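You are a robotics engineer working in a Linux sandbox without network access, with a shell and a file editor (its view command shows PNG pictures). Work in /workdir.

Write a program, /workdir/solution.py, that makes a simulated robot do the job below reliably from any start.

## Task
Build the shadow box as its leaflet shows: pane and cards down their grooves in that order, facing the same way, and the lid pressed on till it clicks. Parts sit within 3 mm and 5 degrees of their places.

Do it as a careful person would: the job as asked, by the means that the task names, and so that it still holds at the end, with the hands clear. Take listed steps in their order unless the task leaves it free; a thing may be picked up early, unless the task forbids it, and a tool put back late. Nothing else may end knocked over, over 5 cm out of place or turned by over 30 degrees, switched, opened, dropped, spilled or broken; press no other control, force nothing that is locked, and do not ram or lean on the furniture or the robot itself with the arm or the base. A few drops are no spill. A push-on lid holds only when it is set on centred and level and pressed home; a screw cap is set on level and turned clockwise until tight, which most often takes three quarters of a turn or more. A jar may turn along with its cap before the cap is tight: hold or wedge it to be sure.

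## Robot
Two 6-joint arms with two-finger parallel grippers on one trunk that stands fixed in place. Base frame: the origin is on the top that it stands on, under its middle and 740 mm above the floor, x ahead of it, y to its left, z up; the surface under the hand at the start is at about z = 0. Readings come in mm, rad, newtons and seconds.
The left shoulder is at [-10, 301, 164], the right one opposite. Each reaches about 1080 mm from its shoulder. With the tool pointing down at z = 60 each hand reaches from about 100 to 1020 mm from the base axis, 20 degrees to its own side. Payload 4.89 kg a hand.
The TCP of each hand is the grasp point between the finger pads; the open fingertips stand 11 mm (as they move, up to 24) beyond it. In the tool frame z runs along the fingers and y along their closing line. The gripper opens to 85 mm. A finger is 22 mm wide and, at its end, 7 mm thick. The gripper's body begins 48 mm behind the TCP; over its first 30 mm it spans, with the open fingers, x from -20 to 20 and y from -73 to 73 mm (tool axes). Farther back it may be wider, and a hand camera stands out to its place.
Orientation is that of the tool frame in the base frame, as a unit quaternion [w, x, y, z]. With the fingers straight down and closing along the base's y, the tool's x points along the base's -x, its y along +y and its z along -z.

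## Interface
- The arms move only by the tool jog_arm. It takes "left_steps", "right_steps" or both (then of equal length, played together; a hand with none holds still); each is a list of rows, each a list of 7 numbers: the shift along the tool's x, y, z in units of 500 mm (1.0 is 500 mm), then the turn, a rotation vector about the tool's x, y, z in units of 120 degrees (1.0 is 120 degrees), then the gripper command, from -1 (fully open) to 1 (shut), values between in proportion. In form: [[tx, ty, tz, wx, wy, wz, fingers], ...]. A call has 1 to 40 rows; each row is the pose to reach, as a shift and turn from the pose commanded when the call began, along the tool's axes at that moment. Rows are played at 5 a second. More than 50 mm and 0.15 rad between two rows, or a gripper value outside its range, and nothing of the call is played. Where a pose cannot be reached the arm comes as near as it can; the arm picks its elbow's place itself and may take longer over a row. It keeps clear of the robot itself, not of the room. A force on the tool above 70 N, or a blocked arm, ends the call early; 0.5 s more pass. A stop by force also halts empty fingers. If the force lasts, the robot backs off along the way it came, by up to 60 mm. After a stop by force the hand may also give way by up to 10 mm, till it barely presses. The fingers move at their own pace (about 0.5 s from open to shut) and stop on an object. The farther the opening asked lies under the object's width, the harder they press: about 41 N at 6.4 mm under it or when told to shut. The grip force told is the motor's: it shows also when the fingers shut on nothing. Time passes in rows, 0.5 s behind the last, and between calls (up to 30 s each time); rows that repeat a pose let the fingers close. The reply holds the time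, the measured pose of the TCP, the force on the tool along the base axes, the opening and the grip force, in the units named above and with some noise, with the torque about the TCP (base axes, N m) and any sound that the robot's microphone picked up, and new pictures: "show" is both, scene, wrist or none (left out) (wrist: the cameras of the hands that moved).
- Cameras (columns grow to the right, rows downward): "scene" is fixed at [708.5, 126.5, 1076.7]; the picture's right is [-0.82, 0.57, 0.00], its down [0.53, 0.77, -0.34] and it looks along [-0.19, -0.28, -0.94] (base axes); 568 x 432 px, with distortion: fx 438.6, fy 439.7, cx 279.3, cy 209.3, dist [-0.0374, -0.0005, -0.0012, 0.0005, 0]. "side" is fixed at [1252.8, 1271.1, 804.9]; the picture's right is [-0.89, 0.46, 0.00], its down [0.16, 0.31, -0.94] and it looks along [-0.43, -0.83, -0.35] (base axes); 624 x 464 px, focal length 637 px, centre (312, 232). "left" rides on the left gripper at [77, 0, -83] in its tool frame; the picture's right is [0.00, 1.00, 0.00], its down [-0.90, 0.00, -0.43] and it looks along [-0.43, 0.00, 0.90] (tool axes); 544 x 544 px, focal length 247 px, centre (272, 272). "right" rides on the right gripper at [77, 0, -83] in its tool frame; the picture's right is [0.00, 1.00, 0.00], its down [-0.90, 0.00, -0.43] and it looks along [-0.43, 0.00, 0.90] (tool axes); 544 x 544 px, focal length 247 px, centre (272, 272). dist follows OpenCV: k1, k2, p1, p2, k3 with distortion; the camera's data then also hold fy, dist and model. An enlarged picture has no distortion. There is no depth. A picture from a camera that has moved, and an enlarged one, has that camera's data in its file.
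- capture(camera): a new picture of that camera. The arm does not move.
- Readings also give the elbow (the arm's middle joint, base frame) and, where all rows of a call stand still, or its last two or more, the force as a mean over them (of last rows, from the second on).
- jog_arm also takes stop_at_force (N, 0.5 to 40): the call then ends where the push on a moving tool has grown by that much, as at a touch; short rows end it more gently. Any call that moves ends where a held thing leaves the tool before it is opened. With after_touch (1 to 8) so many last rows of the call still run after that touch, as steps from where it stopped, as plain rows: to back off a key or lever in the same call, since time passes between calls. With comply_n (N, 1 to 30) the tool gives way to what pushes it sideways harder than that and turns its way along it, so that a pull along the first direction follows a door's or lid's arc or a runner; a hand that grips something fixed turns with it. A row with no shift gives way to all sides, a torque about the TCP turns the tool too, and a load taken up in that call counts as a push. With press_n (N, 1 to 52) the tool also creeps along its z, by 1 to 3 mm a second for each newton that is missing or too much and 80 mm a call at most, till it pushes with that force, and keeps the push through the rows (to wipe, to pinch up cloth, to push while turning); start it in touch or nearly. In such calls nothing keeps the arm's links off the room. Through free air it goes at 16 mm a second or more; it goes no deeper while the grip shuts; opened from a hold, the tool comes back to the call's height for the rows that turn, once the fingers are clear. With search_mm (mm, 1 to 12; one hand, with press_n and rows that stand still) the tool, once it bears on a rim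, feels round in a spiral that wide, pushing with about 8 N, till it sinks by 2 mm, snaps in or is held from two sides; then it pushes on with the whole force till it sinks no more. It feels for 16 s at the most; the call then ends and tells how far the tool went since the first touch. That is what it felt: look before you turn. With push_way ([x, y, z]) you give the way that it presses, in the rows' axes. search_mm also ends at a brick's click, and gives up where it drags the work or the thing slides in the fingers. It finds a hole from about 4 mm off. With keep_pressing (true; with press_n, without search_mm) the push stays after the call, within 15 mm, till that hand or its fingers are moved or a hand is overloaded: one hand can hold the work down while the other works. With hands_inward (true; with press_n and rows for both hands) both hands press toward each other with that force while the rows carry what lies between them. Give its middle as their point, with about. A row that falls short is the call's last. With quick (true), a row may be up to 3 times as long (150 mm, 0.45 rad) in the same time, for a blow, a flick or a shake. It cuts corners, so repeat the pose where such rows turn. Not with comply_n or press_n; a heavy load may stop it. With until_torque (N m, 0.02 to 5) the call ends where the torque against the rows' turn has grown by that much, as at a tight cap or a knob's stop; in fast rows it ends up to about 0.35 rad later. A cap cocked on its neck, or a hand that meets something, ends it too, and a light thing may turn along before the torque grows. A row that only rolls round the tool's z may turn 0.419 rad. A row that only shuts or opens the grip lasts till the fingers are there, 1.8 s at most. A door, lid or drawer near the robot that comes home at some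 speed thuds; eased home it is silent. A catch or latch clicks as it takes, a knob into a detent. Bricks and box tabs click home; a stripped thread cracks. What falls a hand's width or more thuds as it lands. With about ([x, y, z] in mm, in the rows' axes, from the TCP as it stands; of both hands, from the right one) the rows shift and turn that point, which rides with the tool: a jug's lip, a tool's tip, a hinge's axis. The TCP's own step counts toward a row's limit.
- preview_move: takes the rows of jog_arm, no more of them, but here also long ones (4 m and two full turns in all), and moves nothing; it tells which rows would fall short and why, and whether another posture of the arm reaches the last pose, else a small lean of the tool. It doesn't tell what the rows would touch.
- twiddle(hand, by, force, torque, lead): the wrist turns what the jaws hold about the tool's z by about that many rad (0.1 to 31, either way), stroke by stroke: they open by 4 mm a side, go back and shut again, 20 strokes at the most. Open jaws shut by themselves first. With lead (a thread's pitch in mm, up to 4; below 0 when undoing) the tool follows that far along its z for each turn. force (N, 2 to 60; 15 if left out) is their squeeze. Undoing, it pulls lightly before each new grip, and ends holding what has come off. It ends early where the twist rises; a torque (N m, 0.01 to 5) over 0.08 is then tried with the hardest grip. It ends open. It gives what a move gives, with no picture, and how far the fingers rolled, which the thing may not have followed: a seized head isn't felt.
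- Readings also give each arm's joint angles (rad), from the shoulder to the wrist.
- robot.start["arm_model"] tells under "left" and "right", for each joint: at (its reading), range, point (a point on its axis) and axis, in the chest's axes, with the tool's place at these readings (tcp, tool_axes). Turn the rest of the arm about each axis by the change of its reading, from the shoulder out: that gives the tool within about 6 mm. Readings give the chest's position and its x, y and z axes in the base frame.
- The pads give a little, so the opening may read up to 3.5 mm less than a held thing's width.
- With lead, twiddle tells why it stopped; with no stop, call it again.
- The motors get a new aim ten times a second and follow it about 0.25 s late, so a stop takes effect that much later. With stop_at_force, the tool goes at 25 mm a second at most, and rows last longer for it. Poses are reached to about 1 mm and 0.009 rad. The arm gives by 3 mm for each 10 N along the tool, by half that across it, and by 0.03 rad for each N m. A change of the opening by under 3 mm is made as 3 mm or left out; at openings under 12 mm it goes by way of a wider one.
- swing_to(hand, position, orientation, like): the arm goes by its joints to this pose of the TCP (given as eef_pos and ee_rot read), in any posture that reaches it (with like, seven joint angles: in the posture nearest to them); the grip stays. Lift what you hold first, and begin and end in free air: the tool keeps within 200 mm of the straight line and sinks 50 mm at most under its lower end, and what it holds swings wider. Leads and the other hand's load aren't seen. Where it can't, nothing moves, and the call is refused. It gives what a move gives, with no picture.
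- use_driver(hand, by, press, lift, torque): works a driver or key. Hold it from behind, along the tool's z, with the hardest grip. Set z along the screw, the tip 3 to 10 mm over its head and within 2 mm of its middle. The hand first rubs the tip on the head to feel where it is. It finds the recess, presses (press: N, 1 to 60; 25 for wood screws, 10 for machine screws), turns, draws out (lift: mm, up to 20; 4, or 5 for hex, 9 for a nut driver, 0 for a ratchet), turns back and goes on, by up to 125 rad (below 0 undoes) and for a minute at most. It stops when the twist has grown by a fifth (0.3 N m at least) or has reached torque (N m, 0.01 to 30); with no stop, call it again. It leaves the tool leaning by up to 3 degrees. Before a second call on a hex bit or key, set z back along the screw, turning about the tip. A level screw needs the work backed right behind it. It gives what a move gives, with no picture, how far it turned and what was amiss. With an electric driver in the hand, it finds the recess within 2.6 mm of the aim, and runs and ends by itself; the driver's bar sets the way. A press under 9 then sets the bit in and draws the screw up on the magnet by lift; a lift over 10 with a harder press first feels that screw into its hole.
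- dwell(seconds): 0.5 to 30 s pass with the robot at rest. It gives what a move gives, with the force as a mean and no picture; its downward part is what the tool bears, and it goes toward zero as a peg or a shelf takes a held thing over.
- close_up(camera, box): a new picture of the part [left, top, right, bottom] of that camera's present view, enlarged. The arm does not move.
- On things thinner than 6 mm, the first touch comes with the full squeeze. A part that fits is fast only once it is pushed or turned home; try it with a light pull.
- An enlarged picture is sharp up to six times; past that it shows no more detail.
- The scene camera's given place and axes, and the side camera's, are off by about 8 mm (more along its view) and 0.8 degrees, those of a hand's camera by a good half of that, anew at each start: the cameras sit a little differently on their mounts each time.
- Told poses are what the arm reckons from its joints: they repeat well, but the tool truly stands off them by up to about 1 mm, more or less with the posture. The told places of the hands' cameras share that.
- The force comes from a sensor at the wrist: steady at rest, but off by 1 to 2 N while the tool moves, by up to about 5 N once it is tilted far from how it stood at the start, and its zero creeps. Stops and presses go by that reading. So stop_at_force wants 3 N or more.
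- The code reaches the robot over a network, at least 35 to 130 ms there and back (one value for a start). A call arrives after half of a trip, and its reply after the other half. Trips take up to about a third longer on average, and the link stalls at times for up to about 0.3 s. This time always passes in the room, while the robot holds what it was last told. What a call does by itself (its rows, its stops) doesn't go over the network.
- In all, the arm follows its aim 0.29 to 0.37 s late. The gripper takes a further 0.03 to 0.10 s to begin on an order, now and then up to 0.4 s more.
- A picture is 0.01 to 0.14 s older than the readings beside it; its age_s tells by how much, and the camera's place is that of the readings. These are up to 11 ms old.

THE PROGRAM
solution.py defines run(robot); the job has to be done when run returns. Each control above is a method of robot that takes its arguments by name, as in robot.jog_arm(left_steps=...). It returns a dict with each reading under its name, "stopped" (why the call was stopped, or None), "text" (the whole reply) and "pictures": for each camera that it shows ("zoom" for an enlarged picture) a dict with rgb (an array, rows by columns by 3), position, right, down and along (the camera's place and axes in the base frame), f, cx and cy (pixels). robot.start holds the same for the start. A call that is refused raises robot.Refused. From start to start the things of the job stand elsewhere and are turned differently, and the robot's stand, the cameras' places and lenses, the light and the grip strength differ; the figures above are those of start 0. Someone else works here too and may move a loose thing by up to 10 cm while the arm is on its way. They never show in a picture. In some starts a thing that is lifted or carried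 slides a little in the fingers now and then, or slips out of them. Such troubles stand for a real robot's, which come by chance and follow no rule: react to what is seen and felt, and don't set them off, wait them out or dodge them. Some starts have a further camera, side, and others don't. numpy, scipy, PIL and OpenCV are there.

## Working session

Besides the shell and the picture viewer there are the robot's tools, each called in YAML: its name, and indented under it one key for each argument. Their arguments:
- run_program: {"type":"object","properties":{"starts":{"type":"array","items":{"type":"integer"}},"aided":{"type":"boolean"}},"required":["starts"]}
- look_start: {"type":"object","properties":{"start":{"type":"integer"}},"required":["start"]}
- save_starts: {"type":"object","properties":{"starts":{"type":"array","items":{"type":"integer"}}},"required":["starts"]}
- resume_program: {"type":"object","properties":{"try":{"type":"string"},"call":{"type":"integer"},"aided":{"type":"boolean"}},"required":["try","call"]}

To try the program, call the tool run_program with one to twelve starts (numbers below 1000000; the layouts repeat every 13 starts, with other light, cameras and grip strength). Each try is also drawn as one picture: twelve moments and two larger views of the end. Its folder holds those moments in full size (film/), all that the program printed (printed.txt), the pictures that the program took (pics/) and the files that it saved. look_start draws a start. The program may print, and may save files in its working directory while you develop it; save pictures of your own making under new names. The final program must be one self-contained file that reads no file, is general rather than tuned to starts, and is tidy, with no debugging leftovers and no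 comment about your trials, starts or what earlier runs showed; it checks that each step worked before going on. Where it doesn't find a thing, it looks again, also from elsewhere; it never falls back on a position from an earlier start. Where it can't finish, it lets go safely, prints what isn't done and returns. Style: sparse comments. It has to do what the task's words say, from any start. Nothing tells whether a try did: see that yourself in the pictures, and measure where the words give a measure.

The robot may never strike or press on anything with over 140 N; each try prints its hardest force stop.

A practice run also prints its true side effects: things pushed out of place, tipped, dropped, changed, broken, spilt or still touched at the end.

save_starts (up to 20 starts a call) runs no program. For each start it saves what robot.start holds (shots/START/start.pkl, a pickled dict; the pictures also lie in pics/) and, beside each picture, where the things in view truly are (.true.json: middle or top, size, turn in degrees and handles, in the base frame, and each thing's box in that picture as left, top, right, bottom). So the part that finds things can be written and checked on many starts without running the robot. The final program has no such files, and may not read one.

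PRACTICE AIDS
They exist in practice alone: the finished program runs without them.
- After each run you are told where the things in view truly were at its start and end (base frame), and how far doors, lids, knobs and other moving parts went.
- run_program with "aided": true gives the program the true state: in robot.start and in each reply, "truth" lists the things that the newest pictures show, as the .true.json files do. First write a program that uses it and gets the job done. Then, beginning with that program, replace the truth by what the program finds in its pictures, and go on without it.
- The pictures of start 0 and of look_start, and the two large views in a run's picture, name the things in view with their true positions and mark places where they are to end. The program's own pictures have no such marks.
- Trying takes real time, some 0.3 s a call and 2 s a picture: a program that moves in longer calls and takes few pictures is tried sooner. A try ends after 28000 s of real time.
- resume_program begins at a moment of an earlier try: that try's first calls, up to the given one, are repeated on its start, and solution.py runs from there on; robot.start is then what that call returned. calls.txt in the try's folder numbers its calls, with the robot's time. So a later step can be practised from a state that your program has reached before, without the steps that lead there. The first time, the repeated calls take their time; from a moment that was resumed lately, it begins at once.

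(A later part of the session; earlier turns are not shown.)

```bash
cd /workdir && cat src/b_fit.py
```

```text
# ---------------------------------------------------------------- pictures

class View:
    """A picture from a hand's camera, placed by the TCP reading and the camera's mount."""

    def __init__(self, picture, tcp, mount):
        self.rgb = np.asarray(picture["rgb"]).astype(np.float32)
        self.told = np.array([picture[k] for k in ("right", "down", "along")], float)
        self.f, self.centre = picture["f"], np.array([picture["cx"], picture["cy"]], float)
        self.size = np.array(self.rgb.shape[1::-1])
        self.tcp = np.array(tcp, float)
        self.clear = np.pad(np.ones(self.size[::-1] - 6, np.uint8), 3)
        self.maps = {}
        self.place(mount)

    def place(self, mount):
        self.eye = self.tcp + self.told.T @ mount[:3]
        self.axes = Rotation.from_rotvec(mount[3:]).as_matrix().T @ self.told

    def project(self, points):
        d = (np.asarray(points, float) - self.eye) @ self.axes.T
        return self.centre + self.f * d[..., :2] / np.maximum(d[..., 2:], 1.0)

    def scale(self, points):
        """Pixels per mm there."""
        return self.f / np.maximum((np.asarray(points) - self.eye) @ self.axes[2], 1.0)

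    def span(self, length, places):
        return min(int(length * self.scale(places.mean(0)) + 0.5), 20)

    def cover(self, corners):
        """Marks a convex body that blocks the view."""
        hull = cv2.convexHull(np.clip(self.project(corners), -9000, 9000).astype(np.int32))
        cv2.fillConvexPoly(self.clear, hull, 0)

    def pixel(self, u, v):
        """The number of the pixel there; the picture's margin stands for all that lies beyond it."""
        width, height = (int(n) for n in self.size)
        return np.clip(v, 0, height - 1).astype(np.int32) * width + np.clip(u, 0, width - 1).astype(np.int32)

    def shows(self, uv):
        return self.clear.take(self.pixel(uv[..., 0], uv[..., 1])) > 0

    def sights(self, p, R, points):
        """For many poses of a thing, the slopes of the rays to its points, and their pixels."""
        x, y, z = turned(self.axes @ R, points) + np.float32((p - self.eye) @ self.axes.T).T[..., None]
        reach = 1 / np.maximum(z, 1)
        x, y = x * reach, y * reach
        f, cx, cy = (float(n) for n in (self.f, *self.centre))
        return x, y, self.pixel(cx + f * x, cy + f * y)

    def likeness(self, colour, slack=0):
        """How much each pixel, or one within slack, looks like the colour, judged against the grey board."""
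        if slack:
            if (colour, slack) not in self.maps:
                self.maps[colour, slack] = widened(self.likeness(colour), slack)
            return self.maps[colour, slack]
        if colour not in self.maps:
            soft = cv2.GaussianBlur(self.rgb, (0, 0), 1) + 3
            tint = np.log(soft[::4, ::4, [0, 2]] / soft[::4, ::4, [1]])
            grey = soft[::4, ::4][(np.abs(tint).max(2) < 0.24) & (soft[::4, ::4, 1] > 70)]
            board = np.median(grey, axis=0) if len(grey) > 200 else np.full(3, 170)
            # Overexposed pixels have lost the light's colour cast.
            board = board * (board.mean() / board) ** ramp(soft.max(2, keepdims=True), 215, 255)
            hue, rich, light = cv2.split(cv2.cvtColor((soft / board).astype(np.float32), cv2.COLOR_RGB2HSV))
            if colour in HUES:
                middle, width, least = HUES[colour]
                like = ramp(np.abs(wrap(hue - middle)), width + 4, width - 4) * ramp(rich, least, least + 0.12)
                like *= ramp(light * rich, 0.04, 0.09)
            elif colour == "black":
                like = ramp(light, 0.5, 0.3) * ramp(light * rich, 0.13, 0.07)
            else:
                like = ramp(light, 0.2, 0.35) * ramp(rich, 0.4, 0.25)
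            self.maps[colour] = like
        return self.maps[colour]

    def edges(self, slack):
        """For each direction, how clear an edge runs within slack pixels of each pixel."""
        if 0 not in self.maps:
            soft = cv2.GaussianBlur(np.log(self.rgb + 25), (0, 0), 1.1)
            gx, gy = (cv2.Sobel(soft, cv2.CV_32F, *order) / 8 for order in ((1, 0), (0, 1)))
            xx, xy, yy = ((a * b).sum(2) for a, b in ((gx, gx), (gx, gy), (gy, gy)))
            self.maps[0] = np.empty((DIRECTIONS, *xx.shape), np.uint8)
            for way, clarity in enumerate(self.maps[0]):
                c, s = (float(f(way * np.pi / DIRECTIONS)) for f in (np.cos, np.sin))
                power = yy * c * c - 2 * xy * c * s + xx * s * s
                across, along = np.sqrt(np.abs(power)), np.sqrt(np.abs(xx + yy - power))
                clarity[:] = 255 * np.maximum(across - 1.5 * along, 0) / (across + 0.03)
        if slack not in self.maps:
            self.maps[slack] = np.array([widened(clarity, slack) for clarity in self.maps[0]])
        return self.maps[slack]


def widened(image, slack):
    disc = cv2.getStructuringElement(cv2.MORPH_ELLIPSE, (2 * slack + 1,) * 2)
    return cv2.GaussianBlur(cv2.dilate(image, disc), (0, 0), slack / 2)


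def ramp(value, zero, one):
    return np.clip((value - zero) / (one - zero), 0, 1)


def turned(R, points):
    """x, y and z of the points, for each of many turns."""
    return np.float32(np.swapaxes(R, 0, 1)) @ np.float32(points.T)


def sample(image, uv):
    at = [uv[..., 1] - 0.5, uv[..., 0] - 0.5]
    if image.ndim == 2:
        return map_coordinates(image, at, order=1, mode="nearest")
    return np.stack([sample(image[..., k], uv) for k in range(image.shape[2])], -1)


def box(low, high):
    return np.array([[x, y, z] for z in (high[2], low[2]) for x in (low[0], high[0]) for y in (low[1], high[1])])


def solid(low, high, step):
    """Points that fill a box."""
    axes = [np.linspace(a, b, int(np.ceil((b - a) / step)) + 1) for a, b in zip(low, high)]
    return np.stack(np.meshgrid(*axes), -1).reshape(-1, 3)


def box_edges(low, high):
    """End, end and the normals of the two faces that meet there."""
    unit, ends = np.eye(3), np.array([low, high], float)
    for axis, i, j in product(range(3), (0, 1), (0, 1)):
        u, v = (axis + 1) % 3, (axis + 2) % 3
        foot = ends[i, u] * unit[u] + ends[j, v] * unit[v]
        yield (*(foot + ends[:, [axis]] * unit[axis]), (2 * i - 1) * unit[u], (2 * j - 1) * unit[v])


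def top_edges(low, high):
    corners = box([*low, 0], [*high, 0])[[0, 1, 3, 2]].astype(float)
    return [(a, b, UP, UP) for a, b in zip(corners, np.roll(corners, 1, 0))]


def outline(corners, count):
    """Points spread along a closed polygon."""
    corners = np.array(corners, float)
    shares = (np.arange(count)[:, None, None] + 0.5) / count
    return (corners + shares * (np.roll(corners, 1, 0) - corners)).reshape(-1, 3)


class Shape:
    """Dots along the edges of a thing, spots that have its colour and spots beside it, in its own axes."""

    def __init__(self, edges, colour, spots, beside=None, leans=(0,), enough=0.5):
        self.colour, self.spots, self.beside, self.leans, self.enough = colour, spots, beside, leans, enough
        dots = []
        for a, b, *normals in edges:
            length = np.linalg.norm(b - a)
            if length > 10:
                dots += [(a + (k + 0.5) / 20 * (b - a), (b - a) / length, *normals) for k in range(20)]
        self.points, self.tangents, *self.normals = np.array(dots).transpose(1, 0, 2)

    def facing(self, p, R, view, dots=slice(None)):
        """For many poses, which dots lie on a face that is turned to the camera."""
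        eye = np.float32((view.eye - p)[:, None] @ R)[:, 0]
        first, second = (eye @ np.float32(n[dots].T) > (n * self.points)[dots].sum(1) for n in self.normals)
        return first | second

    def coloured(self, p, R, views, slack=0):
        def share(spots, least, slack=0):
            found = seen = 0
            for view in views:
                pixels = view.sights(p, R, spots)[2]
                shown = view.clear.take(pixels)
                found = found + (view.likeness(self.colour, view.span(slack, p)).take(pixels) * shown).sum(1)
                seen = seen + shown.sum(1)
            return found / np.maximum(seen, least)

        own = share(self.spots, 0.6 * len(self.spots), slack)
        return own if self.beside is None else own * ramp(own - share(self.beside, 1), 0, 0.3)

    def outlined(self, p, R, views, slack, every=1):
        found = seen = whole = 0
        dots = slice(every // 2, None, every)
        for view in views:
            x, y, pixels = view.sights(p, R, self.points[dots])
            dx, dy, dz = turned(view.axes @ R, self.tangents[dots])
            way = np.rint(np.arctan2(dy - y * dz, dx - x * dz) * (DIRECTIONS / np.pi)).astype(np.int32) % DIRECTIONS
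            facing = self.facing(p, R, view, dots)
            shown = facing * view.clear.take(pixels)
            edges = view.edges(view.span(slack, p))
            found = found + (edges.take(way * view.clear.size + pixels) * shown).sum(1) / 255
            seen, whole = seen + shown.sum(1), np.maximum(whole, facing.sum(1))
        return found / np.maximum(seen, 0.75 * whole + 1e-6)

    def rate(self, p, R, views, slack, every):
        """How well each of many poses matches the pictures, in colour and, where that is fair, in outline."""
        def batches(numbers):
            return np.array_split(numbers, len(numbers) // 1000 + 1)

        scores = np.concatenate([self.coloured(p[k], R[k], views, slack / 2) for k in batches(np.arange(len(p)))])
        scores[scores < 0.5 * scores.max()] = 0
        for k in batches(np.flatnonzero(scores)):
            if len(k):
                scores[k] = np.sqrt(scores[k]) * self.outlined(p[k], R[k], views, slack, every)
        return scores

    def search(self, views, about, spans, step, keep=1):
        """The best poses on a level grid round a pose. spans: x and y in mm, yaw in degrees."""
        steps = (step, step, 0.9 * step)
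        x, y, yaws = (size * np.arange(-(span // size), span // size + 1) for span, size in zip(spans, steps))
        places = about.p + np.array([(a, b, 0) for a in x for b in y])
        turns = np.array([turn("z", about.yaw + yaw) @ turn("y", lean) for yaw in yaws for lean in self.leans], "f")
        scores = self.rate(np.tile(np.float32(places), (len(turns), 1)), np.repeat(turns, len(places), 0), views,
                           0.6 * step, 2).reshape(len(turns), -1)
        best, left = [], scores.max(0)
        for _ in range(keep):
            k = np.argmax(left)
            best.append(Pose(places[k], Rotation.from_matrix(turns[np.argmax(scores[:, k])]).as_matrix()))
            left[(np.abs(places - places[k]) < 2.5 * step).all(1)] = -1
        return best

    def trace(self, pose, view, reach):
        """The dots that show, and the nearest clear edge across each: dot numbers, pixels and normals."""
        uv = view.project(pose(self.points))
        dots = np.flatnonzero(self.facing(pose.p[None], pose.R[None], view)[0] & view.shows(uv))
        uv, along = uv[dots], view.project(pose(self.points + self.tangents)[dots]) - uv[dots]
        along /= np.linalg.norm(along, axis=1, keepdims=True) + 1e-9
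        across = along[:, ::-1] * [1, -1]
        reach = np.maximum(reach * view.scale(pose(self.points[dots])), 1.5)[:, None]
        offsets = np.arange(-20, 20.1, 0.5)
        grid = uv[:, None] + offsets[:, None] * across[:, None]
        colours = np.mean([sample(view.rgb, grid + k * along[:, None]) for k in (-3, -1, 1, 3)], 0)
        slope = np.linalg.norm(gaussian_filter1d(colours, 1.6, axis=1, order=1, mode="nearest"), axis=2)
        before, top, after = slope[:, :-2], slope[:, 1:-1], slope[:, 2:]
        contrast = top / (colours[:, 1:-1].mean(2) + 25)
        worth = (top >= before) & (top > after) & (contrast > 0.008) & (np.abs(offsets[1:-1]) < 1.5 * reach)
        worth = worth * contrast / (contrast + 0.03) * np.exp(-(offsets[1:-1] / reach) ** 2)
        at = np.arange(len(dots)), np.argmax(worth, axis=1)
        nudge = 0.25 * (after - before)[at] / np.maximum((2 * top - before - after)[at], 1e-6)
        good = worth[at] > 0
        return dots[good], (uv + (offsets[1:-1][at[1]] + nudge)[:, None] * across)[good], across[good], len(dots)

    def fit(self, views, place, x0, spread, reaches=(1.5, 0.8, 0.5)):
        """Refines x so that the pose place(x, view) lies on the pictures' edges.

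        Returns x and the share of the dots that found an edge.
        """
        def misses(x):
            found = []
            for view, (dots, uv, across, _) in zip(views, marks):
                points = place(x, view)(self.points[dots])
                found.append(((view.project(points) - uv) * across).sum(1) / view.scale(points))
            return np.concatenate(found)

        x, spread = np.array(x0, float), np.array(spread, float)
        for reach in reaches:
            marks = [self.trace(place(x, view), view, reach) for view in views]
            x = least_squares(lambda x: np.r_[misses(x), 0.3 * (x - x0) / spread], x, x_scale=spread, max_nfev=20,
                              loss=forgiving(len(x)), f_scale=reach / 3).x
        return x, np.sum(np.abs(misses(x)) < 0.4) / max(sum(mark[3] for mark in marks), 40)

    def settle(self, views, pose, spread=None):
        """The pose nearby that fits best, and how sure it is, from 0 to 1."""
        def place(x, _=None):
            return pose @ Pose(x[:3], Rotation.from_rotvec(np.radians(x[3:])).as_matrix())

        x, share = self.fit(views, place, np.zeros(6), spread or (3, 3, 1.5, 0.01, 0.01 + max(self.leans), 2))
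        pose = place(x)
        at = pose.p[None], pose.R[None], views
        return pose, share * (ramp(self.coloured(*at), 0, self.enough) * np.sqrt(self.outlined(*at, 0.25)))[0]

    def find(self, views, about, spans, step):
        """The best pose within spans of about, and how sure it is."""
        found = []
        for rough in self.search(views, about, spans, step, keep=2):
            if step > 2:
                rough, = self.search(views, rough, (1.6 * step,) * 3, 1.5)
            for start in self.search(views, rough, (2.5, 2.5, 1), 0.5, keep=3):
                found.append(self.settle(views, start))
        return surest(found)

    def hunt(self, views, p, R):
        """Climbs from the best of many poses, in all six freedoms. Returns the top one and how sure it is."""
        chance, middle, tries = np.random.default_rng(0), self.spots.mean(0), 40
        shown = sum(view.clear.take(view.sights(p, R, middle[None])[2][:, 0]) for view in views)
        enough = shown >= min(shown.max(), 2)
        p, R = p[enough], R[enough]
        for slack, keep in ((8, 400), (4, 80), (2, 16), (1, 5)):
            best = np.argsort(-self.rate(p, R, views, slack, 4))[:keep]
            p, R = p[best], R[best]
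            for _ in range(4):
                shifts, spins = chance.normal(0, 0.5 * slack, (2, len(p) * tries, 3))
                shifts[::tries] = spins[::tries] = 0
                old = np.repeat(R, tries, 0)
                R = Rotation.from_rotvec(spins, degrees=True).as_matrix() @ old
                p = np.repeat(p, tries, 0) + shifts + (old - R) @ middle
                best = self.rate(p, R, views, slack, 4).reshape(-1, tries).argmax(1) + np.arange(0, len(p), tries)
                p, R = p[best], R[best]
        return surest(self.settle(views, Pose(*at), LOOSE) for at in zip(p, R))


def surest(findings):
    return max(findings, key=lambda finding: finding[1])


def forgiving(priors):
    """Cauchy's loss and its derivatives, but for the last residuals, which stay squares."""
    def loss(z):
        values = np.array([np.log1p(z), 1 / (1 + z), -1 / (1 + z) ** 2])
        values[:, -priors:] = z[-priors:], np.ones(priors), np.zeros(priors)
        return values

    return loss


def rectangle(x, y):
    return [[-x, -y, 0], [-x, y, 0], [x, y, 0], [x, -y, 0]]


def card_shape(colour):
    edges = list(box_edges([-CARD_T / 2, -CARD_W / 2, -CARD_H], [CARD_T / 2, CARD_W / 2, 0]))
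    border = outline([[0, -67, -6], [0, 67, -6], [0, 67, -95], [0, -67, -95]], 8)
    beside = outline([[0, -90, 20], [0, 90, 20], [0, 90, -120], [0, -90, -120]], 4)
    return Shape(edges, colour, border, None if colour == "pane" else beside, leans=(-1.8, 0, 1.8))


def top_edge_shape(colour):
    return Shape(top_edges([-CARD_T / 2, -62], [CARD_T / 2, 62]), colour, solid([0, -62, 0], [0, 62, 0], 3),
                 solid([-2.5, -62, 0], [2.5, 62, 0], 6))


def scenery_shape(colour):
    """Only the yellow card's picture doesn't show from behind."""
    corners, front = np.array([(0, y, height - CARD_H) for y, height in SCENERY[colour]], float), np.eye(3)[0]
    return Shape([(a, b, front, front if colour == "yellow" else -front) for a, b in zip(corners, corners[1:])],
                 colour, corners)


FRAME = Shape([edge for edge in box_edges([-36, -80, -80], [36, 80, 0]) if edge[1][2] == 0]
              + top_edges([-31, -71.5], [31, 71.5]), "wood",
              outline(rectangle(33.5, 76), 8), outline(rectangle(52, 100), 5), enough=0.95)
CARDS = {colour: card_shape(colour) for colour in ORDER}
LID = Shape([*box_edges([-36, -80, -6], [36, 80, 0]), *top_edges([-26, 12], [26, 64]),
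             *top_edges([-26, -64], [26, -12])], "wood", outline(rectangle(31, 72), 8),
            np.r_[outline(rectangle(48, 92), 4), outline(rectangle(10, 40), 1)[::2]])
```

```bash
cd /workdir && cat src/b_find.py; cat w/harness.py; cat w/t60.py; cat w/t71.py; cat w/lu.sh; cat w/t56.py
```

```text
# ---------------------------------------------------------------- finding things

def sheet_at(x, y, yaw):
    """The leaflet's sheet, from the middle of its lower edge."""
    return Pose.flat(x, y, 3, yaw) @ Pose([0, 0, 0], turn("y", -30))


def sheet_pattern():
    """Points on the sheet and how light the print is there."""
    ink = np.ones((SHEET_H, SHEET_W), np.float32)
    for left, top, right, bottom, shade in SHEET_BLOCKS:
        ink[top:bottom, left:right] = shade
    ink = cv2.GaussianBlur(ink, (0, 0), 5)
    v, u = np.mgrid[4:SHEET_H:8, 4:SHEET_W:8].reshape(2, -1)
    return np.c_[0 * u, u + 4 - SHEET_W / 2, SHEET_H - v], ink[v, u]


def find_sheet(views):
    points, shades = sheet_pattern()
    images = [cv2.GaussianBlur(v.rgb[..., 2], (0, 0), 2) for v in views]

    def match(x):
        total, seen, placed = 0.0, 0.0, sheet_at(*x)(points)
        for view, image in zip(views, images):
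            uv = view.project(placed)
            ok = view.shows(uv)
            if ok.mean() > 0.12:
                total += ok.mean() * correlation(sample(image, uv[ok]), shades[ok])
                seen += ok.mean()
        return total / (seen + 0.1)

    start = max(((x, y, 0) for x in range(200, 360, 14) for y in range(-260, 260, 14)), key=match)
    best = climb(match, start, (6, 6, 3))
    return sheet_at(*best), match(best)


def landings(shape, middle, spread, frame, count=300000):
    """Many poses in which a dropped thing may have come to rest round a place."""
    chance = np.random.default_rng(0)
    if shape is LID:
        angles = chance.uniform(-90, 90, count), *chance.normal(0, 14, (2, count))
    else:
        angles = (chance.normal(0, 10, count), chance.uniform(-160, 160, count).clip(-90, 90),
                  20 * chance.standard_cauchy(count))
    R = np.float32((Rotation.from_rotvec(chance.normal(0, 0.1, (count, 3)))
                    * Rotation.from_euler("ZYX", np.transpose(angles), degrees=True)).as_matrix())
    centre = shape.spots.mean(0)
    p = np.c_[middle[:2] + chance.uniform(-spread, spread, (count, 2)), chance.uniform(0, 28, count)]
    on_frame = (np.abs(frame.inverse()(p)[:, :2]) < (70, 110)).all(1) & (chance.random(count) < 0.6)
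    p[on_frame, 2] = chance.uniform(25, RIM_Z + 5, on_frame.sum())
    p[:, 2] -= (R[:, 2] @ np.float32(shape.points[::19] - centre).T).min(1)
    return np.float32(p - R @ centre), R


def guesses(pose, pivot, shift, angles, count=6000):
    """Many poses near one, shifted and turned about a point in its own axes."""
    chance = np.random.default_rng(0)
    R = pose.R @ Rotation.from_rotvec(chance.normal(0, angles, (count, 3)), degrees=True).as_matrix()
    return pose(pivot) - R @ pivot + chance.normal(0, shift, (count, 3)), R


def shows_in_groove(view, colour, seat):
    """How clearly a card's top edge shows down in its groove, from 0 to 1."""
    edge, places = top_edge_shape(colour), seat(solid([-2, 0, -SUNK], [2, 0, -SUNK], 0.25))
    at = places, np.tile(seat.R, (len(places), 1, 1)), [view]
    return np.max(edge.coloured(*at) * edge.outlined(*at, 0.3))


def right_way_round(views, colour, card):
    """Of the four poses with the same outline, the one that the card's picture bears out."""
    scenery, middle = scenery_shape(colour), Pose([0, 0, -CARD_H / 2], np.eye(3))

    def evidence(pose):
        at = pose.p[None], pose.R[None]
        shown = any(scenery.facing(*at, view).any() for view in views)
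        return shown * (scenery.outlined(*at, views, 1.2)[0] - 0.35) + 0.03 * np.trace(pose.R)

    return max((card @ middle @ Pose([0, 0, 0], np.diag(signs)) @ middle.inverse()
                for signs in ((1, 1, 1), (1, -1, -1), (-1, 1, -1), (-1, -1, 1))), key=evidence)


def correlation(a, b):
    a, b = a - a.mean(), b - b.mean()
    return a @ b / np.sqrt((a @ a) * (b @ b) + 1e-9)


def climb(score, start, steps):
    simplex = np.array(start, float) + np.r_[np.zeros((1, len(steps))), np.diag(steps)]
    return minimize(lambda x: -score(x), simplex[0], method="Nelder-Mead",
                    options=dict(initial_simplex=simplex, xatol=0.1, fatol=1e-3, maxfev=250)).x


def fit_mount(views, frame, mount):
    """The camera's true mount and the frame's pose, from pictures of the rim from several sides."""
    def place(x, view):
        view.place(x[4:])
        return Pose.flat(*x[:4])

    def misses(x):
        found = [(view.project(place(x, view)(RIM)) - uv) / view.scale(frame.p) for view, uv in zip(views, corners)]
        return np.r_[np.ravel(found), 0.3 * (x - x0) / spread]

    x0 = np.r_[frame.p, frame.yaw, mount]
    spread = np.array([20, 20, 3, 10, 5, 5, 5, 0.015, 0.015, 0.015])
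    corners = []
    for view in views:
        view.place(mount)
        found, _ = surest(FRAME.find([view], frame.raised(dz), (27, 27, 6), 3) for dz in range(-12, 13, 4))
        corners.append(view.project(found(RIM)))
    x = x0
    for scale in (4, 0.7):
        x = least_squares(misses, x, x_scale=spread, loss=forgiving(len(x)), f_scale=scale).x
    x, share = FRAME.fit(views, place, x, spread)
    return x[4:], Pose.flat(*x[:4]), share


# ---- practice harness
import pickle as _pk, sys as _sys, os as _os, re as _re, builtins as _bi, resource as _res
np.set_printoptions(precision=1,suppress=True,linewidth=200)
_m=_re.search(r'start(\d+)',_os.getcwd()); SEED=int(_m.group(1)) if _m else 0
_rng=np.random.default_rng(SEED)
CFG=dict(drops={},fast=False,last=None,offs={},first=0,yaws=None)
#CFG#
_out=open('log.txt','w',buffering=1)
def _p(*a): _bi.print(*a,file=_out)
def print(*a): _p('PRINT',*a); _bi.print(*(str(x)[:110] for x in a))
class _Log:
    def __init__(s, robot):
        st=dict(robot.start)
        if CFG['first']:
            st['pictures']={c:robot.capture(camera=c)['pictures'][c] for c in('left','right')}
            if 'arm_model' not in st: st['arm_model']=_pk.load(open('/workdir/runs/014_start129/log.pkl','rb'))['arm_model']
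        s._r=robot; s.start=st; s.Refused=robot.Refused; s.truth={}; s.n=0; s._t(robot.start); s.drop=None; s.f=open('log.pkl','wb'); _pk.dump(st,s.f)
    def _t(s,r):
        t=r.get('truth') or []
        for o in (t['things'] if isinstance(t,dict) else t):
            old=s.truth.get(o['name']); s.truth[o['name']]=o
            if not old or np.linalg.norm(np.subtract(old['centre'],o['centre']))<=2.5: continue
            if _part[0] not in o['name'] or CFG['first']: _p('   [moved]',s.n,o['name'],old['centre'],o['centre'],o['yaw'],o['tilt'])
    def __getattr__(s,name):
        f=getattr(s._r,name)
        def call(**k):
            key=next((x for x in k if x.endswith('_steps')),None); cut=False
            if name=='jog_arm' and s.drop is not None and k[key][0][6]>0.99 and max(abs(v) for v in k[key][-1][:3])>0.04:
                rows=k[key]
                if s.drop<len(rows):
                    rows=[r[:6]+[0.66 if _part[0]!='lid' else 0.1] if i>=s.drop else r for i,r in enumerate(rows)][:s.drop+3]; k[key]=rows+[rows[-1]]*3; cut=True; s.drop=None
                else: s.drop-=len(rows)
            r=f(**k); s.n+=1
            if cut:
                r=f(**{key:[[0]*6+[1]]*4},show='none'); s.n+=1; r['stopped']='let go by the harness'
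            s._t(r); keep={**r,'pictures':{c:{**p,'rgb':cv2.imencode('.png',np.asarray(p['rgb']))[1].tobytes()} for c,p in (r.get('pictures') or {}).items()}}
            _pk.dump((name,k,keep),s.f); s.f.flush()
            if r.get('stopped'):
                side=key[:-6] if key else k.get('hand')
                _p('   [stop]',s.n,r['stopped'][:90],r.get(side+'_eef_pos'),r.get(side+'_wrist_force'),r.get(side+'_wrist_torque'))
            if r.get('heard'): _p('   [heard]',s.n,r['heard'])
            return r
        return call
    def tag(s,t): _pk.dump(('tag',t,None),s.f)
_R=[None]; _part=['-']; _fast=[False]
def _truth(key):
    return next((o for n,o in _R[0].truth.items() if key in n),None)
def _wrap(cls,name,after=None,before=None):
    f=getattr(cls,name)
    def g(self,*a,**k):
        if before: before(self,*a,**k)
        r=f(self,*a,**k)
        if after: after(self,r,*a,**k)
        return r
    setattr(cls,name,g)
def _key(sh): return 'box frame' if sh is FRAME else 'box lid' if sh is LID else sh.colour
def _mid(sh): return [0,0,-60 if sh is FRAME else 4.5 if sh is LID else -50]
def _true_pose(sh):
    t=_truth(_key(sh)); return Pose.flat(*np.subtract(t['centre'],_mid(sh)),wrap(t['yaw']-90,180))
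class _Dummy:
    def cover(s,*a): pass
_look=Hand.look
def _hlook(h,*a,**k):
    who=_sys._getframe(1).f_code.co_name
    if _fast[0] and who not in('calibrate','circle','hand_over','seated','survey','<listcomp>'): return _Dummy()
    _R[0].tag(('mount',h.side,h.mount.copy())); _R[0].tag(who+' '+_part[0]); return _look(h,*a,**k)
Hand.look=_hlook
def _report(who,sh,pose,sure):
    t=_truth(_key(sh)); extra=''
    if t: extra=f"err {pose(_mid(sh))-t['centre']} {wrap(pose.yaw-t['yaw']+90,180):.1f} tilt {t['tilt']}"
    _p(f'  {_R[0].n} {who} {_key(sh)} {pose.p} {pose.yaw:.1f} sure {sure:.2f} {extra}')
_find=Shape.find
def _sfind(sh,views,*a,**k):
    if isinstance(views[0],_Dummy): return _true_pose(sh),0.8
    r=_find(sh,views,*a,**k); who=_sys._getframe(1).f_code.co_name
    if who not in('fit_mount','<genexpr>'): _report(who,sh,*r)
    return r
Shape.find=_sfind
_wrap(Shape,'hunt',lambda sh,r,*a:_report('hunt',sh,*r))
_sig=shows_in_groove
def shows_in_groove(view,colour,seat):
    if isinstance(view,_Dummy): return float(abs(_truth(colour)['centre'][2]-73)<3 and np.linalg.norm((seat.p-_truth(colour)['centre'])[:2])<4)
    r=_sig(view,colour,seat); _p('  strip',round(r,2)); return r
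_rwr=right_way_round
def right_way_round(*a):
    r=_rwr(*a); _p('  lies n',r.R[:,0].round(2).tolist(),'up',r.R[:,2].round(2).tolist(),'corners',r(box(*CARD_BOX))[[0,1,5,4],2].round()); return r
_wrap(Job,'choose',lambda j,r,*a:_p('  chose',r[0].side,round(heading(r[1].inverse())),r[1].inverse().p,'room',round(r[0].room([p@r[1].inverse() for p in a[1]],j.leaflet))))
def _held(h,held,label):
    t=_truth(_part[0] if _part[0]!='lid' else 'box lid')
    if t: _p(' ',_R[0].n,label,h.side,'off',t['centre']-(h.pose@held)([0,0,-50 if _part[0]!='lid' else 4.5]),'tilt',t['tilt'],'tip',held.inverse()([0,0,24]),'tool z',h.pose.R[:,2].round(2).tolist(),'grip',h.read('finger_force'),h.read('opening'))
_wrap(Job,'grip',lambda j,r,h,*a:_held(h,r,'grip'))
_wrap(Job,'scoop',lambda j,r,*a:_held(j.hand,r,'scooped'))
_wrap(Hand,'shut',lambda h,r:_p('  shut',_R[0].n,h.side,h.pose.p,h.pose.R[:,2].round(2).tolist(),'F',h.read('wrist_force'),'open',h.read('opening')) if h.pose.tilt>22 else 0)
_sc=Job.scoop
def _scoop(j,card,*things):
    _R[0].tag(('state',dict(card=(card.p,card.R),frame=(j.frame.p,j.frame.R),lid=j.lid and (j.lid.p,j.lid.R),stands={c:s and (s.p,s.R) for c,s in j.stands.items()},groove=j.groove,leaflet=j.leaflet.data),None))
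    return _sc(j,card,*things)
Job.scoop=_scoop
_pc=Job.put_card
def _put(j,held):
    off=CFG['offs'].pop(j.groove,None)
    if off is not None: _p('  offset',off); held=held@Pose(off[:3],turn('x',off[3]))
    return _pc(j,held)
Job.put_card=_put
class _Done(Exception): pass
_pk_card=Job.pick_card
def _pick(j):
    way=CFG.get('topple',{}).pop(j.groove,None)
    if way is None: return _pk_card(j)
    h0=Hand.go
    def go(h,*g,**k):
        if _sys._getframe(1).f_code.co_name=='pick_card': g=(h.aim.raised(24),)
        return h0(h,*g,**k)
    Hand.go=go
    try: held=_pk_card(j)
    finally: Hand.go=h0
    h=j.hand; s=j.stands[ORDER[j.groove]]; u=_rng.uniform
    foot=s.shifted([np.sign(way)*u(-6,-3),u(-5,5),-100+17.5]); card=foot@Pose([0,0,0],turn('z',u(-3,3))@turn('y',12*np.sign(way)))@Pose([0,0,100],np.eye(3))
    _p('  topple',way); h.go(card@held.inverse()); h.fingers(24); h.go((card.advanced(45))@held.inverse(),step=10); _fast[0]=False
    raise Trouble('toppled by the harness')
Job.pick_card=_pick
_fit_card=Job.fit_card
_loc=Job.locate
Job.locate=lambda j,sh,*a: None if sh.colour in ORDER[:CFG['first']] else _loc(j,sh,*a)
def _fc(j,g):
    if g<CFG['first']: return
    if g==CFG['first'] and CFG.get('stand'):
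        j.stands[ORDER[g]]=Pose.flat(*CFG['stand'],109,0); _pick=j.pick_card
        def _once():
            j.pick_card=_pick; raise Trouble('harness')
        j.pick_card=_once
    _part[0]=ORDER[g]; _p('==',ORDER[g],_R[0].n,_res.getrusage(0).ru_maxrss//1024,'MB'); _R[0].drop=CFG['drops'].get(g); _fast[0]=CFG['fast'] and g not in CFG.get('topple',{}) and g not in CFG['drops'] and g not in CFG['offs']
    if g in CFG['drops']: _p('  drop at row',_R[0].drop)
    try: _fit_card(j,g)
    except DeadEnd as e:
        if not CFG.get('goon'): raise
        print('DEAD',ORDER[g],e); j.clear()
    finally:
        t=_truth(ORDER[g]); f=_truth('box frame')
        if t: _p('  end',np.subtract(t['centre'],f['centre']),t['yaw'],t['tilt'])
    if g==CFG['last']: raise _Done
Job.fit_card=_fc
def _bl(j): _part[0]='lid'; _fast[0]=False; _R[0].drop=CFG['drops'].get(7); _p('== lid',_R[0].n)
_wrap(Job,'fit_lid',None,_bl)
def _bc(j): _fast[0]=False
_wrap(Job,'clear',None,_bc)
_fm=fit_mount
def fit_mount(views,frame,mount):
    r=_fm(views,frame,mount); d=r[0]-mount; _p('  mount',d[:3],np.degrees(d[3:]),r[1].p,round(r[1].yaw,2),round(r[2],2)); return r
def _creep(h,*a,**k):
    L=_sys._getframe(2)
    if L.f_code.co_name.startswith('put'): _held(h,L.f_locals['held'],'slide')
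_wrap(Hand,'creep',before=_creep)
_run=run
def run(robot):
    r=_R[0]=_Log(robot)
    try: _run(r)
    except _Done: pass
    finally: _p('END',r.n,_res.getrusage(0).ru_maxrss//1024,'MB')
from dev import *
def fk(st,side,q):
    m=st['arm_model'][side]; P=np.array(m['point'],float); A=np.array(m['axis'],float); tcp=np.array(m['tcp'],float); pts=np.r_[P,[tcp]]
    for i in range(7):
        if np.linalg.norm(A[i])<0.5: continue
        R=Rotation.from_rotvec(A[i]/np.linalg.norm(A[i])*(q[i]-m['at'][i])).as_matrix()
        pts[i+1:]=(pts[i+1:]-pts[i])@R.T+pts[i]; A[i+1:]=A[i+1:]@R.T
    return pts+st['chest position'],A
def calls(run):
    st,log=load('runs/'+run); c=0
    for n,k,r in log:
        if n=='tag': continue
        c+=1+(r.get('stopped')=='let go by the harness'); yield st,c,n,k,r
if __name__=='__main__':
  run,a,b=sys.argv[1],int(sys.argv[2]),int(sys.argv[3])
  for st,c,n,k,r in calls(run):
    if a<=c<=b and n=='jog_arm':
        side=[x for x in k if x.endswith('_steps')][0][:-6]
        class R: start=st
        h=Hand(R,side); h.reply=r; q=r[side+'_joint angles']; pts,A=fk(st,side,q); L,sp=h.links(h.pose)
        print(c,side,len(k[side+'_steps']),h.pose.p,'z',h.pose.R[:,2],'hd',round(heading(h.pose)),'q',np.array(q),'spare',round(sp),(r['stopped'] or '')[:70])
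        if len(sys.argv)>4:
            print('    fk',pts[3:].round().tolist()); print('    model elbow',L[36,:3].round(),'w1',L[47,:3].round(),'knuckle',L[59,:3].round(),'wrist',L[71,:3].round()); print(r['text'][:600] if sys.argv[4]=='t' else '')
"""why no plan for a logged state"""
from t60 import *
run=sys.argv[1]; st,log=load('runs/'+run); S=[k[1] for n,k,a in log if n=='tag' and k[0]=='state'][int(sys.argv[2])]
class R: start=st
j=Job(R); j.frame=Pose(*S['frame']); j.lid=S['lid'] and Pose(*S['lid']); j.stands={c:s and Pose(*s) for c,s in S['stands'].items()}; j.groove=S['groove']; j.leaflet=cKDTree(S['leaflet']); card=Pose(*S['card']); j.hand=j.hands[0]
if __name__=='__main__':
    src=open('w/t57.py').read().split('\n',3)[3].replace('[:3]:','[:8]:'); exec(src)
#!/bin/bash
# log without routine lines
for r in "$@"; do echo "#### $r"; sed -n '/^==/,$p' runs/$r/log.txt | grep -v 'chose\|see_frame.*sure 0.[6-9]\|strip\|slide\|see_stand.*sure 0.[5-9]\|grip .*off' | cut -c1-${W:-200} | sed -n "${R:-1,70}p"; done
"""planner coverage on synthetic toppled poses"""
from dev import *
import pickle,json,glob,os,dev
class Stop(Exception): pass
def layout(s):
    st=pickle.load(open(f'shots/{s}/start.pkl','rb')); T={}
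    for f in glob.glob(f'shots/{s}/pics/*.true.json'):
        t=json.load(open(f)); t=t['things'] if isinstance(t,dict) else t
        for o in t: T[o['name']]=o
    g=lambda k:[o for n,o in T.items() if k in n][0]
    class R: start=st
    j=Job(R); fn=f'w/leaf{s}.npy'
    if not os.path.exists(fn): j.find_leaflet(); np.save(fn,j.leaflet.data)
    j.leaflet=cKDTree(np.load(fn))
    j.frame=Pose.flat(*g('box frame')['centre'][:2],130,0); j.lid=Pose.flat(*g('box lid')['centre'][:2],21,g('box lid')['yaw']-90)
    j.stands={c:Pose.flat(*g(c)['centre'][:2],109,0) for c in ORDER}; j.hand=j.hands[0]
    return j
def toppled(j,name,way):
    """pose after landing on its blocks and toppling along way"""
    s=j.stands[name]; g=ORDER.index(name); foot=np.array([s.p[0]-way*1.5,s.p[1],26.0])
    near=sorted((way*(o.p[0]-s.p[0]),c) for c,o in j.stands.items() if c!=name and abs(o.p[1]-s.p[1])<30 and 0<way*(o.p[0]-s.p[0])<108)
    if near and ORDER.index(near[0][1])>g:
        d=near[0][0]+0.5; kind='lean' if d<95 else 'flat+'
        a=np.degrees(np.arcsin(min(d/100,1)))
        if d>=100: foot[0]-=way*(100-d+1); foot[0]=s.p[0]+way*(near[0][0]-102)
    elif near: a=90; kind='flat'; foot[0]-=way*8
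    else: a=100.3; kind='slope'; foot[2]=28
    R=turn('y',way*a); return kind,Pose(foot+100*R[:,2],R)
def plan(j,name,card):
    j.groove=ORDER.index(name); out={}
    j.search=lambda *a:(card,None); j.see_stand=lambda *a:0; dev.right_way_round=lambda v,c,k:k
    def use(h): j.hand=h
    j.use=use
    def trav(goal,hand=None):
        L=sys._getframe(1); who=L.f_code.co_name; L=L.f_locals
        if who=='fetch_card': out['t']=f"direct {j.hand.side} {L['aperture']} tilt {goal.tilt:.0f}"
        else:
            held=L['held']; tip=held.inverse()([0,0,24]); g=L['path'][-1]; P=L['path']
            dense=[a.toward(b,s) for a,b in zip(P,P[1:]) for s in np.linspace(0,1,12)]+[P[0].raised(h) for h in range(0,120,6)]
            gap=clearance(placed(gripper(SCOOP_APERTURE),*dense),L['things']); other=clearance(placed(gripper(SCOOP_APERTURE),*dense),j.clutter())
            out['t']=f"scoop {j.hand.side:5s} tip {tip[1]:.0f},{tip[2]:.0f} slant {held.tilt if held.R[2,2]<0 else 180-held.tilt:.0f} miss {np.degrees(np.arcsin(g.R[:,2]@card.R[:,0])):.0f} tilt {g.tilt:.0f} z {g.R[:,2]} gap {gap:.1f} others {other:.1f}"
        raise Stop
    j.travel=trav
    try: j.fetch_card([])
    except Stop: return out['t']
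    except (Trouble,DeadEnd) as e: return 'NONE'
if __name__=='__main__':
    kinds=sys.argv[1].split(',') if len(sys.argv)>1 else None; bad=0; n=0
    for s in (map(int,sys.argv[2].split(',')) if len(sys.argv)>2 else range(13)):
        j=layout(s); L=j.leaflet.data; print('##',s,'leaflet y',round(L[:,1].mean()),'x',round(L[:,0].mean()),'frame y',j.frame.p[1])
        for name in ORDER:
            for way in (1,-1):
                kind,card=toppled(j,name,way)
                if kinds and kinds!=['all'] and kind not in kinds: continue
                t0=time.process_time(); r=plan(j,name,card); bad+=r=='NONE'; n+=1
                print(f'  {name:6s} {way:2d} {kind:5s} {r} {time.process_time()-t0:.1f}s')
    print(bad,'of',n)
```

```bash
cd /workdir && export PYTHONPATH=$PYTHONPATH:w && ls runs | tail -12; W=190 R=1,200 w/lu.sh 022_start210 | grep -n -i 'black\|short\|DEAD' | head -50
```

```text
020_start214
020_start215
020_start219
020_start220
021_start209
021_start210
021_start214
021_start220
022_start209
022_start210
022_start214
022_start220
51:PRINT DEAD blue the fingers can't get at a dropped piece where it lies
64:== black 368 462 MB
66:PRINT black: toppled by the harness
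67:  392 hunt black [ 497.3 -336.4   30.9] 40.3 sure 0.45 err [-3.7  1.8  3.3] 39.3 tilt 90
68:  398 hunt black [ 495.9 -337.7   32.6] 11.0 sure 0.33 err [-4.8  0.6  0.6] 10.0 tilt 90
70:PRINT black: the left arm did not get through: it fell short
71:  415 hunt black [417.9 -76.1 181.2] 2.0 sure 0.31 err [-11.8 251.4 111.4] 1.0 tilt 90
72:  422 hunt black [ 445.4 -105.4  167.5] 0.0 sure 0.05 err [-13.8 239.3  92.5] -1.0 tilt 90
73:  429 hunt black [ 497.4 -336.6   31.3] 43.9 sure 0.39 err [-3.6  1.6  3.5] 42.9 tilt 90
74:  435 hunt black [ 496.6 -337.8   31.6] 10.7 sure 0.37 err [-4.2  0.6  0.7] 9.7 tilt 90
76:PRINT black: the left arm did not get through: it fell short
77:  452 hunt black [418.  -73.2 181.5] 1.7 sure 0.32 err [-11.7 252.5 112.2] 0.7 tilt 90
78:  459 hunt black [ 438.6 -109.5  151. ] -0.1 sure 0.13 err [-12.6 230.2  75. ] -1.1 tilt 90
79:  466 hunt black [ 497.2 -336.    31.8] 48.0 sure 0.42 err [-3.8  2.1  4.3] 47.0 tilt 90
80:  472 hunt black [ 494.2 -347.    -2.6] -146.8 sure 0.37 err [ -6.1  -6.3 -20.9] 32.2 tilt 90
82:PRINT black: the left arm did not get through: it fell short
83:  489 hunt black [437.8 -47.9 117.8] -2.7 sure 0.29 err [ -0.5 258.8  55.8] -3.7 tilt 90
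84:  496 hunt black [432.6 -92.8 124. ] -0.4 sure 0.11 err [ -0.6 238.4  51.9] -1.4 tilt 90
85:  503 hunt black [ 500.  -338.2   25.2] 120.2 sure 0.55 err [-1.   0.6 -0.5] -60.8 tilt 90
86:  509 hunt black [ 492.1 -342.5   10.2] -177.3 sure 0.29 err [-8.3 -1.9 -8.3] 1.7 tilt 90
88:PRINT black: the left arm did not get through: it fell short
89:  527 hunt black [454.9 -97.1 110.6] -0.1 sure 0.36 err [ 15.9 250.   36.8] -1.1 tilt 90
90:  534 hunt black [ 431.4 -101.1  128.5] -0.2 sure 0.23 err [ -4.7 243.2  55. ] -1.2 tilt 90
91:  541 hunt black [ 498.  -338.    30.3] 13.9 sure 0.46 err [-2.9  0.6  1.2] 12.9 tilt 90
92:  547 hunt black [ 495.7 -337.9   32.9] 8.6 sure 0.40 err [-4.9  0.6  1. ] 7.6 tilt 90
94:PRINT black: the left arm did not get through: it fell short
95:PRINT DEAD black the black piece could not be fitted
103:PRINT DEAD pane the fingers can't get at a dropped piece where it lies
```

```bash
cd /workdir && export PYTHONPATH=$PYTHONPATH:w && sed -n '/== lid/,$p' runs/022_start209/log.txt | cut -c1-220
```

```text
== lid 589
  chose left -90 [ 0.  0. 25.] room 93
  592 pick_lid box lid [601.2 -54.2  22. ] 13.7 sure 0.74 err [ 0.2 -0.2  0.5] -0.3 tilt 0
  594 pick_lid box lid [601.2 -54.2  21.7] 13.7 sure 0.79 err [ 0.2 -0.2  0.2] -0.3 tilt 0
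  597 grip left off [-0.2  0.2  0.5] tilt 0 tip [-0.2  0.2  1.6] tool z [0.0, -0.0, -1.0] grip 40.4 22.1
  600 see_frame box frame [444.7 -52.1 129.6] 0.1 sure 0.90 err [-0.3 -0.1 -0.4] 0.1 tilt 0
  605 slide left off [-0.1  0.2 -0.1] tilt 0 tip [-0.2  0.2  1.6] tool z [-0.0, -0.01, -1.0] grip 40.9 21.6
   [stop] 606 stopped in row 9 (left hand): the force on the tool changed by as much as was asked; the c [444.6, -51.9, 167.5] [0.7, 0.4, 0.4] [-0.06, 0.09, 0.01]
PRINT lid: it did not click
PRINT lid: the left arm did not get through: it fell short
   [stop] 621 stopped in row 17 (left hand): the force on the tool changed by as much as was asked; the  [600.8, -54.7, 48.8] [0.8, 0.3, 0.6] [-0.04, 0.12, 0.01]
  633 hunt box lid [600.9 -53.8  21. ] 7.7 sure 0.55 err [-0.1  0.2 -0.5] -0.3 tilt 0
  639 hunt box lid [600.4 -53.7  21.6] 7.7 sure 0.74 err [-0.6  0.3  0.1] -0.3 tilt 0
  chose left -90 [ 0.  0. 25.] room 93
  643 pick_lid box lid [600.5 -54.2  21.7] 7.8 sure 0.77 err [-0.5 -0.2  0.2] -0.2 tilt 0
  645 pick_lid box lid [600.8 -54.3  21.7] 7.8 sure 0.82 err [-0.2 -0.3  0.2] -0.2 tilt 0
  651 grip left off [-0.8  0.3 -0.5] tilt 0 tip [-0.4 -0.2  1.4] tool z [-0.0, -0.0, -1.0] grip 41.0 22.1
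  654 see_frame box frame [445.4 -52.7 129.7] 0.1 sure 0.91 err [-0.6  0.3 -0.3] 0.1 tilt 0
  656 slide left off [-0.4  0.5 -0. ] tilt 0 tip [-0.4 -0.2  1.4] tool z [0.0, -0.0, -1.0] grip 40.5 22.1
   [stop] 657 stopped in row 12 (left hand): the force on the tool changed by as much as was asked; the  [445.4, -52.9, 163.1] [0.4, 0.3, 0.5] [-0.09, 0.0, 0.01]
   [heard] 658 snap
  662 lid_is_on box lid [445.4 -52.8 136.8] 0.1 sure 0.82 err [ 0.4 -0.8  0.3] 0.1 tilt 0
END 670 469 MB
```

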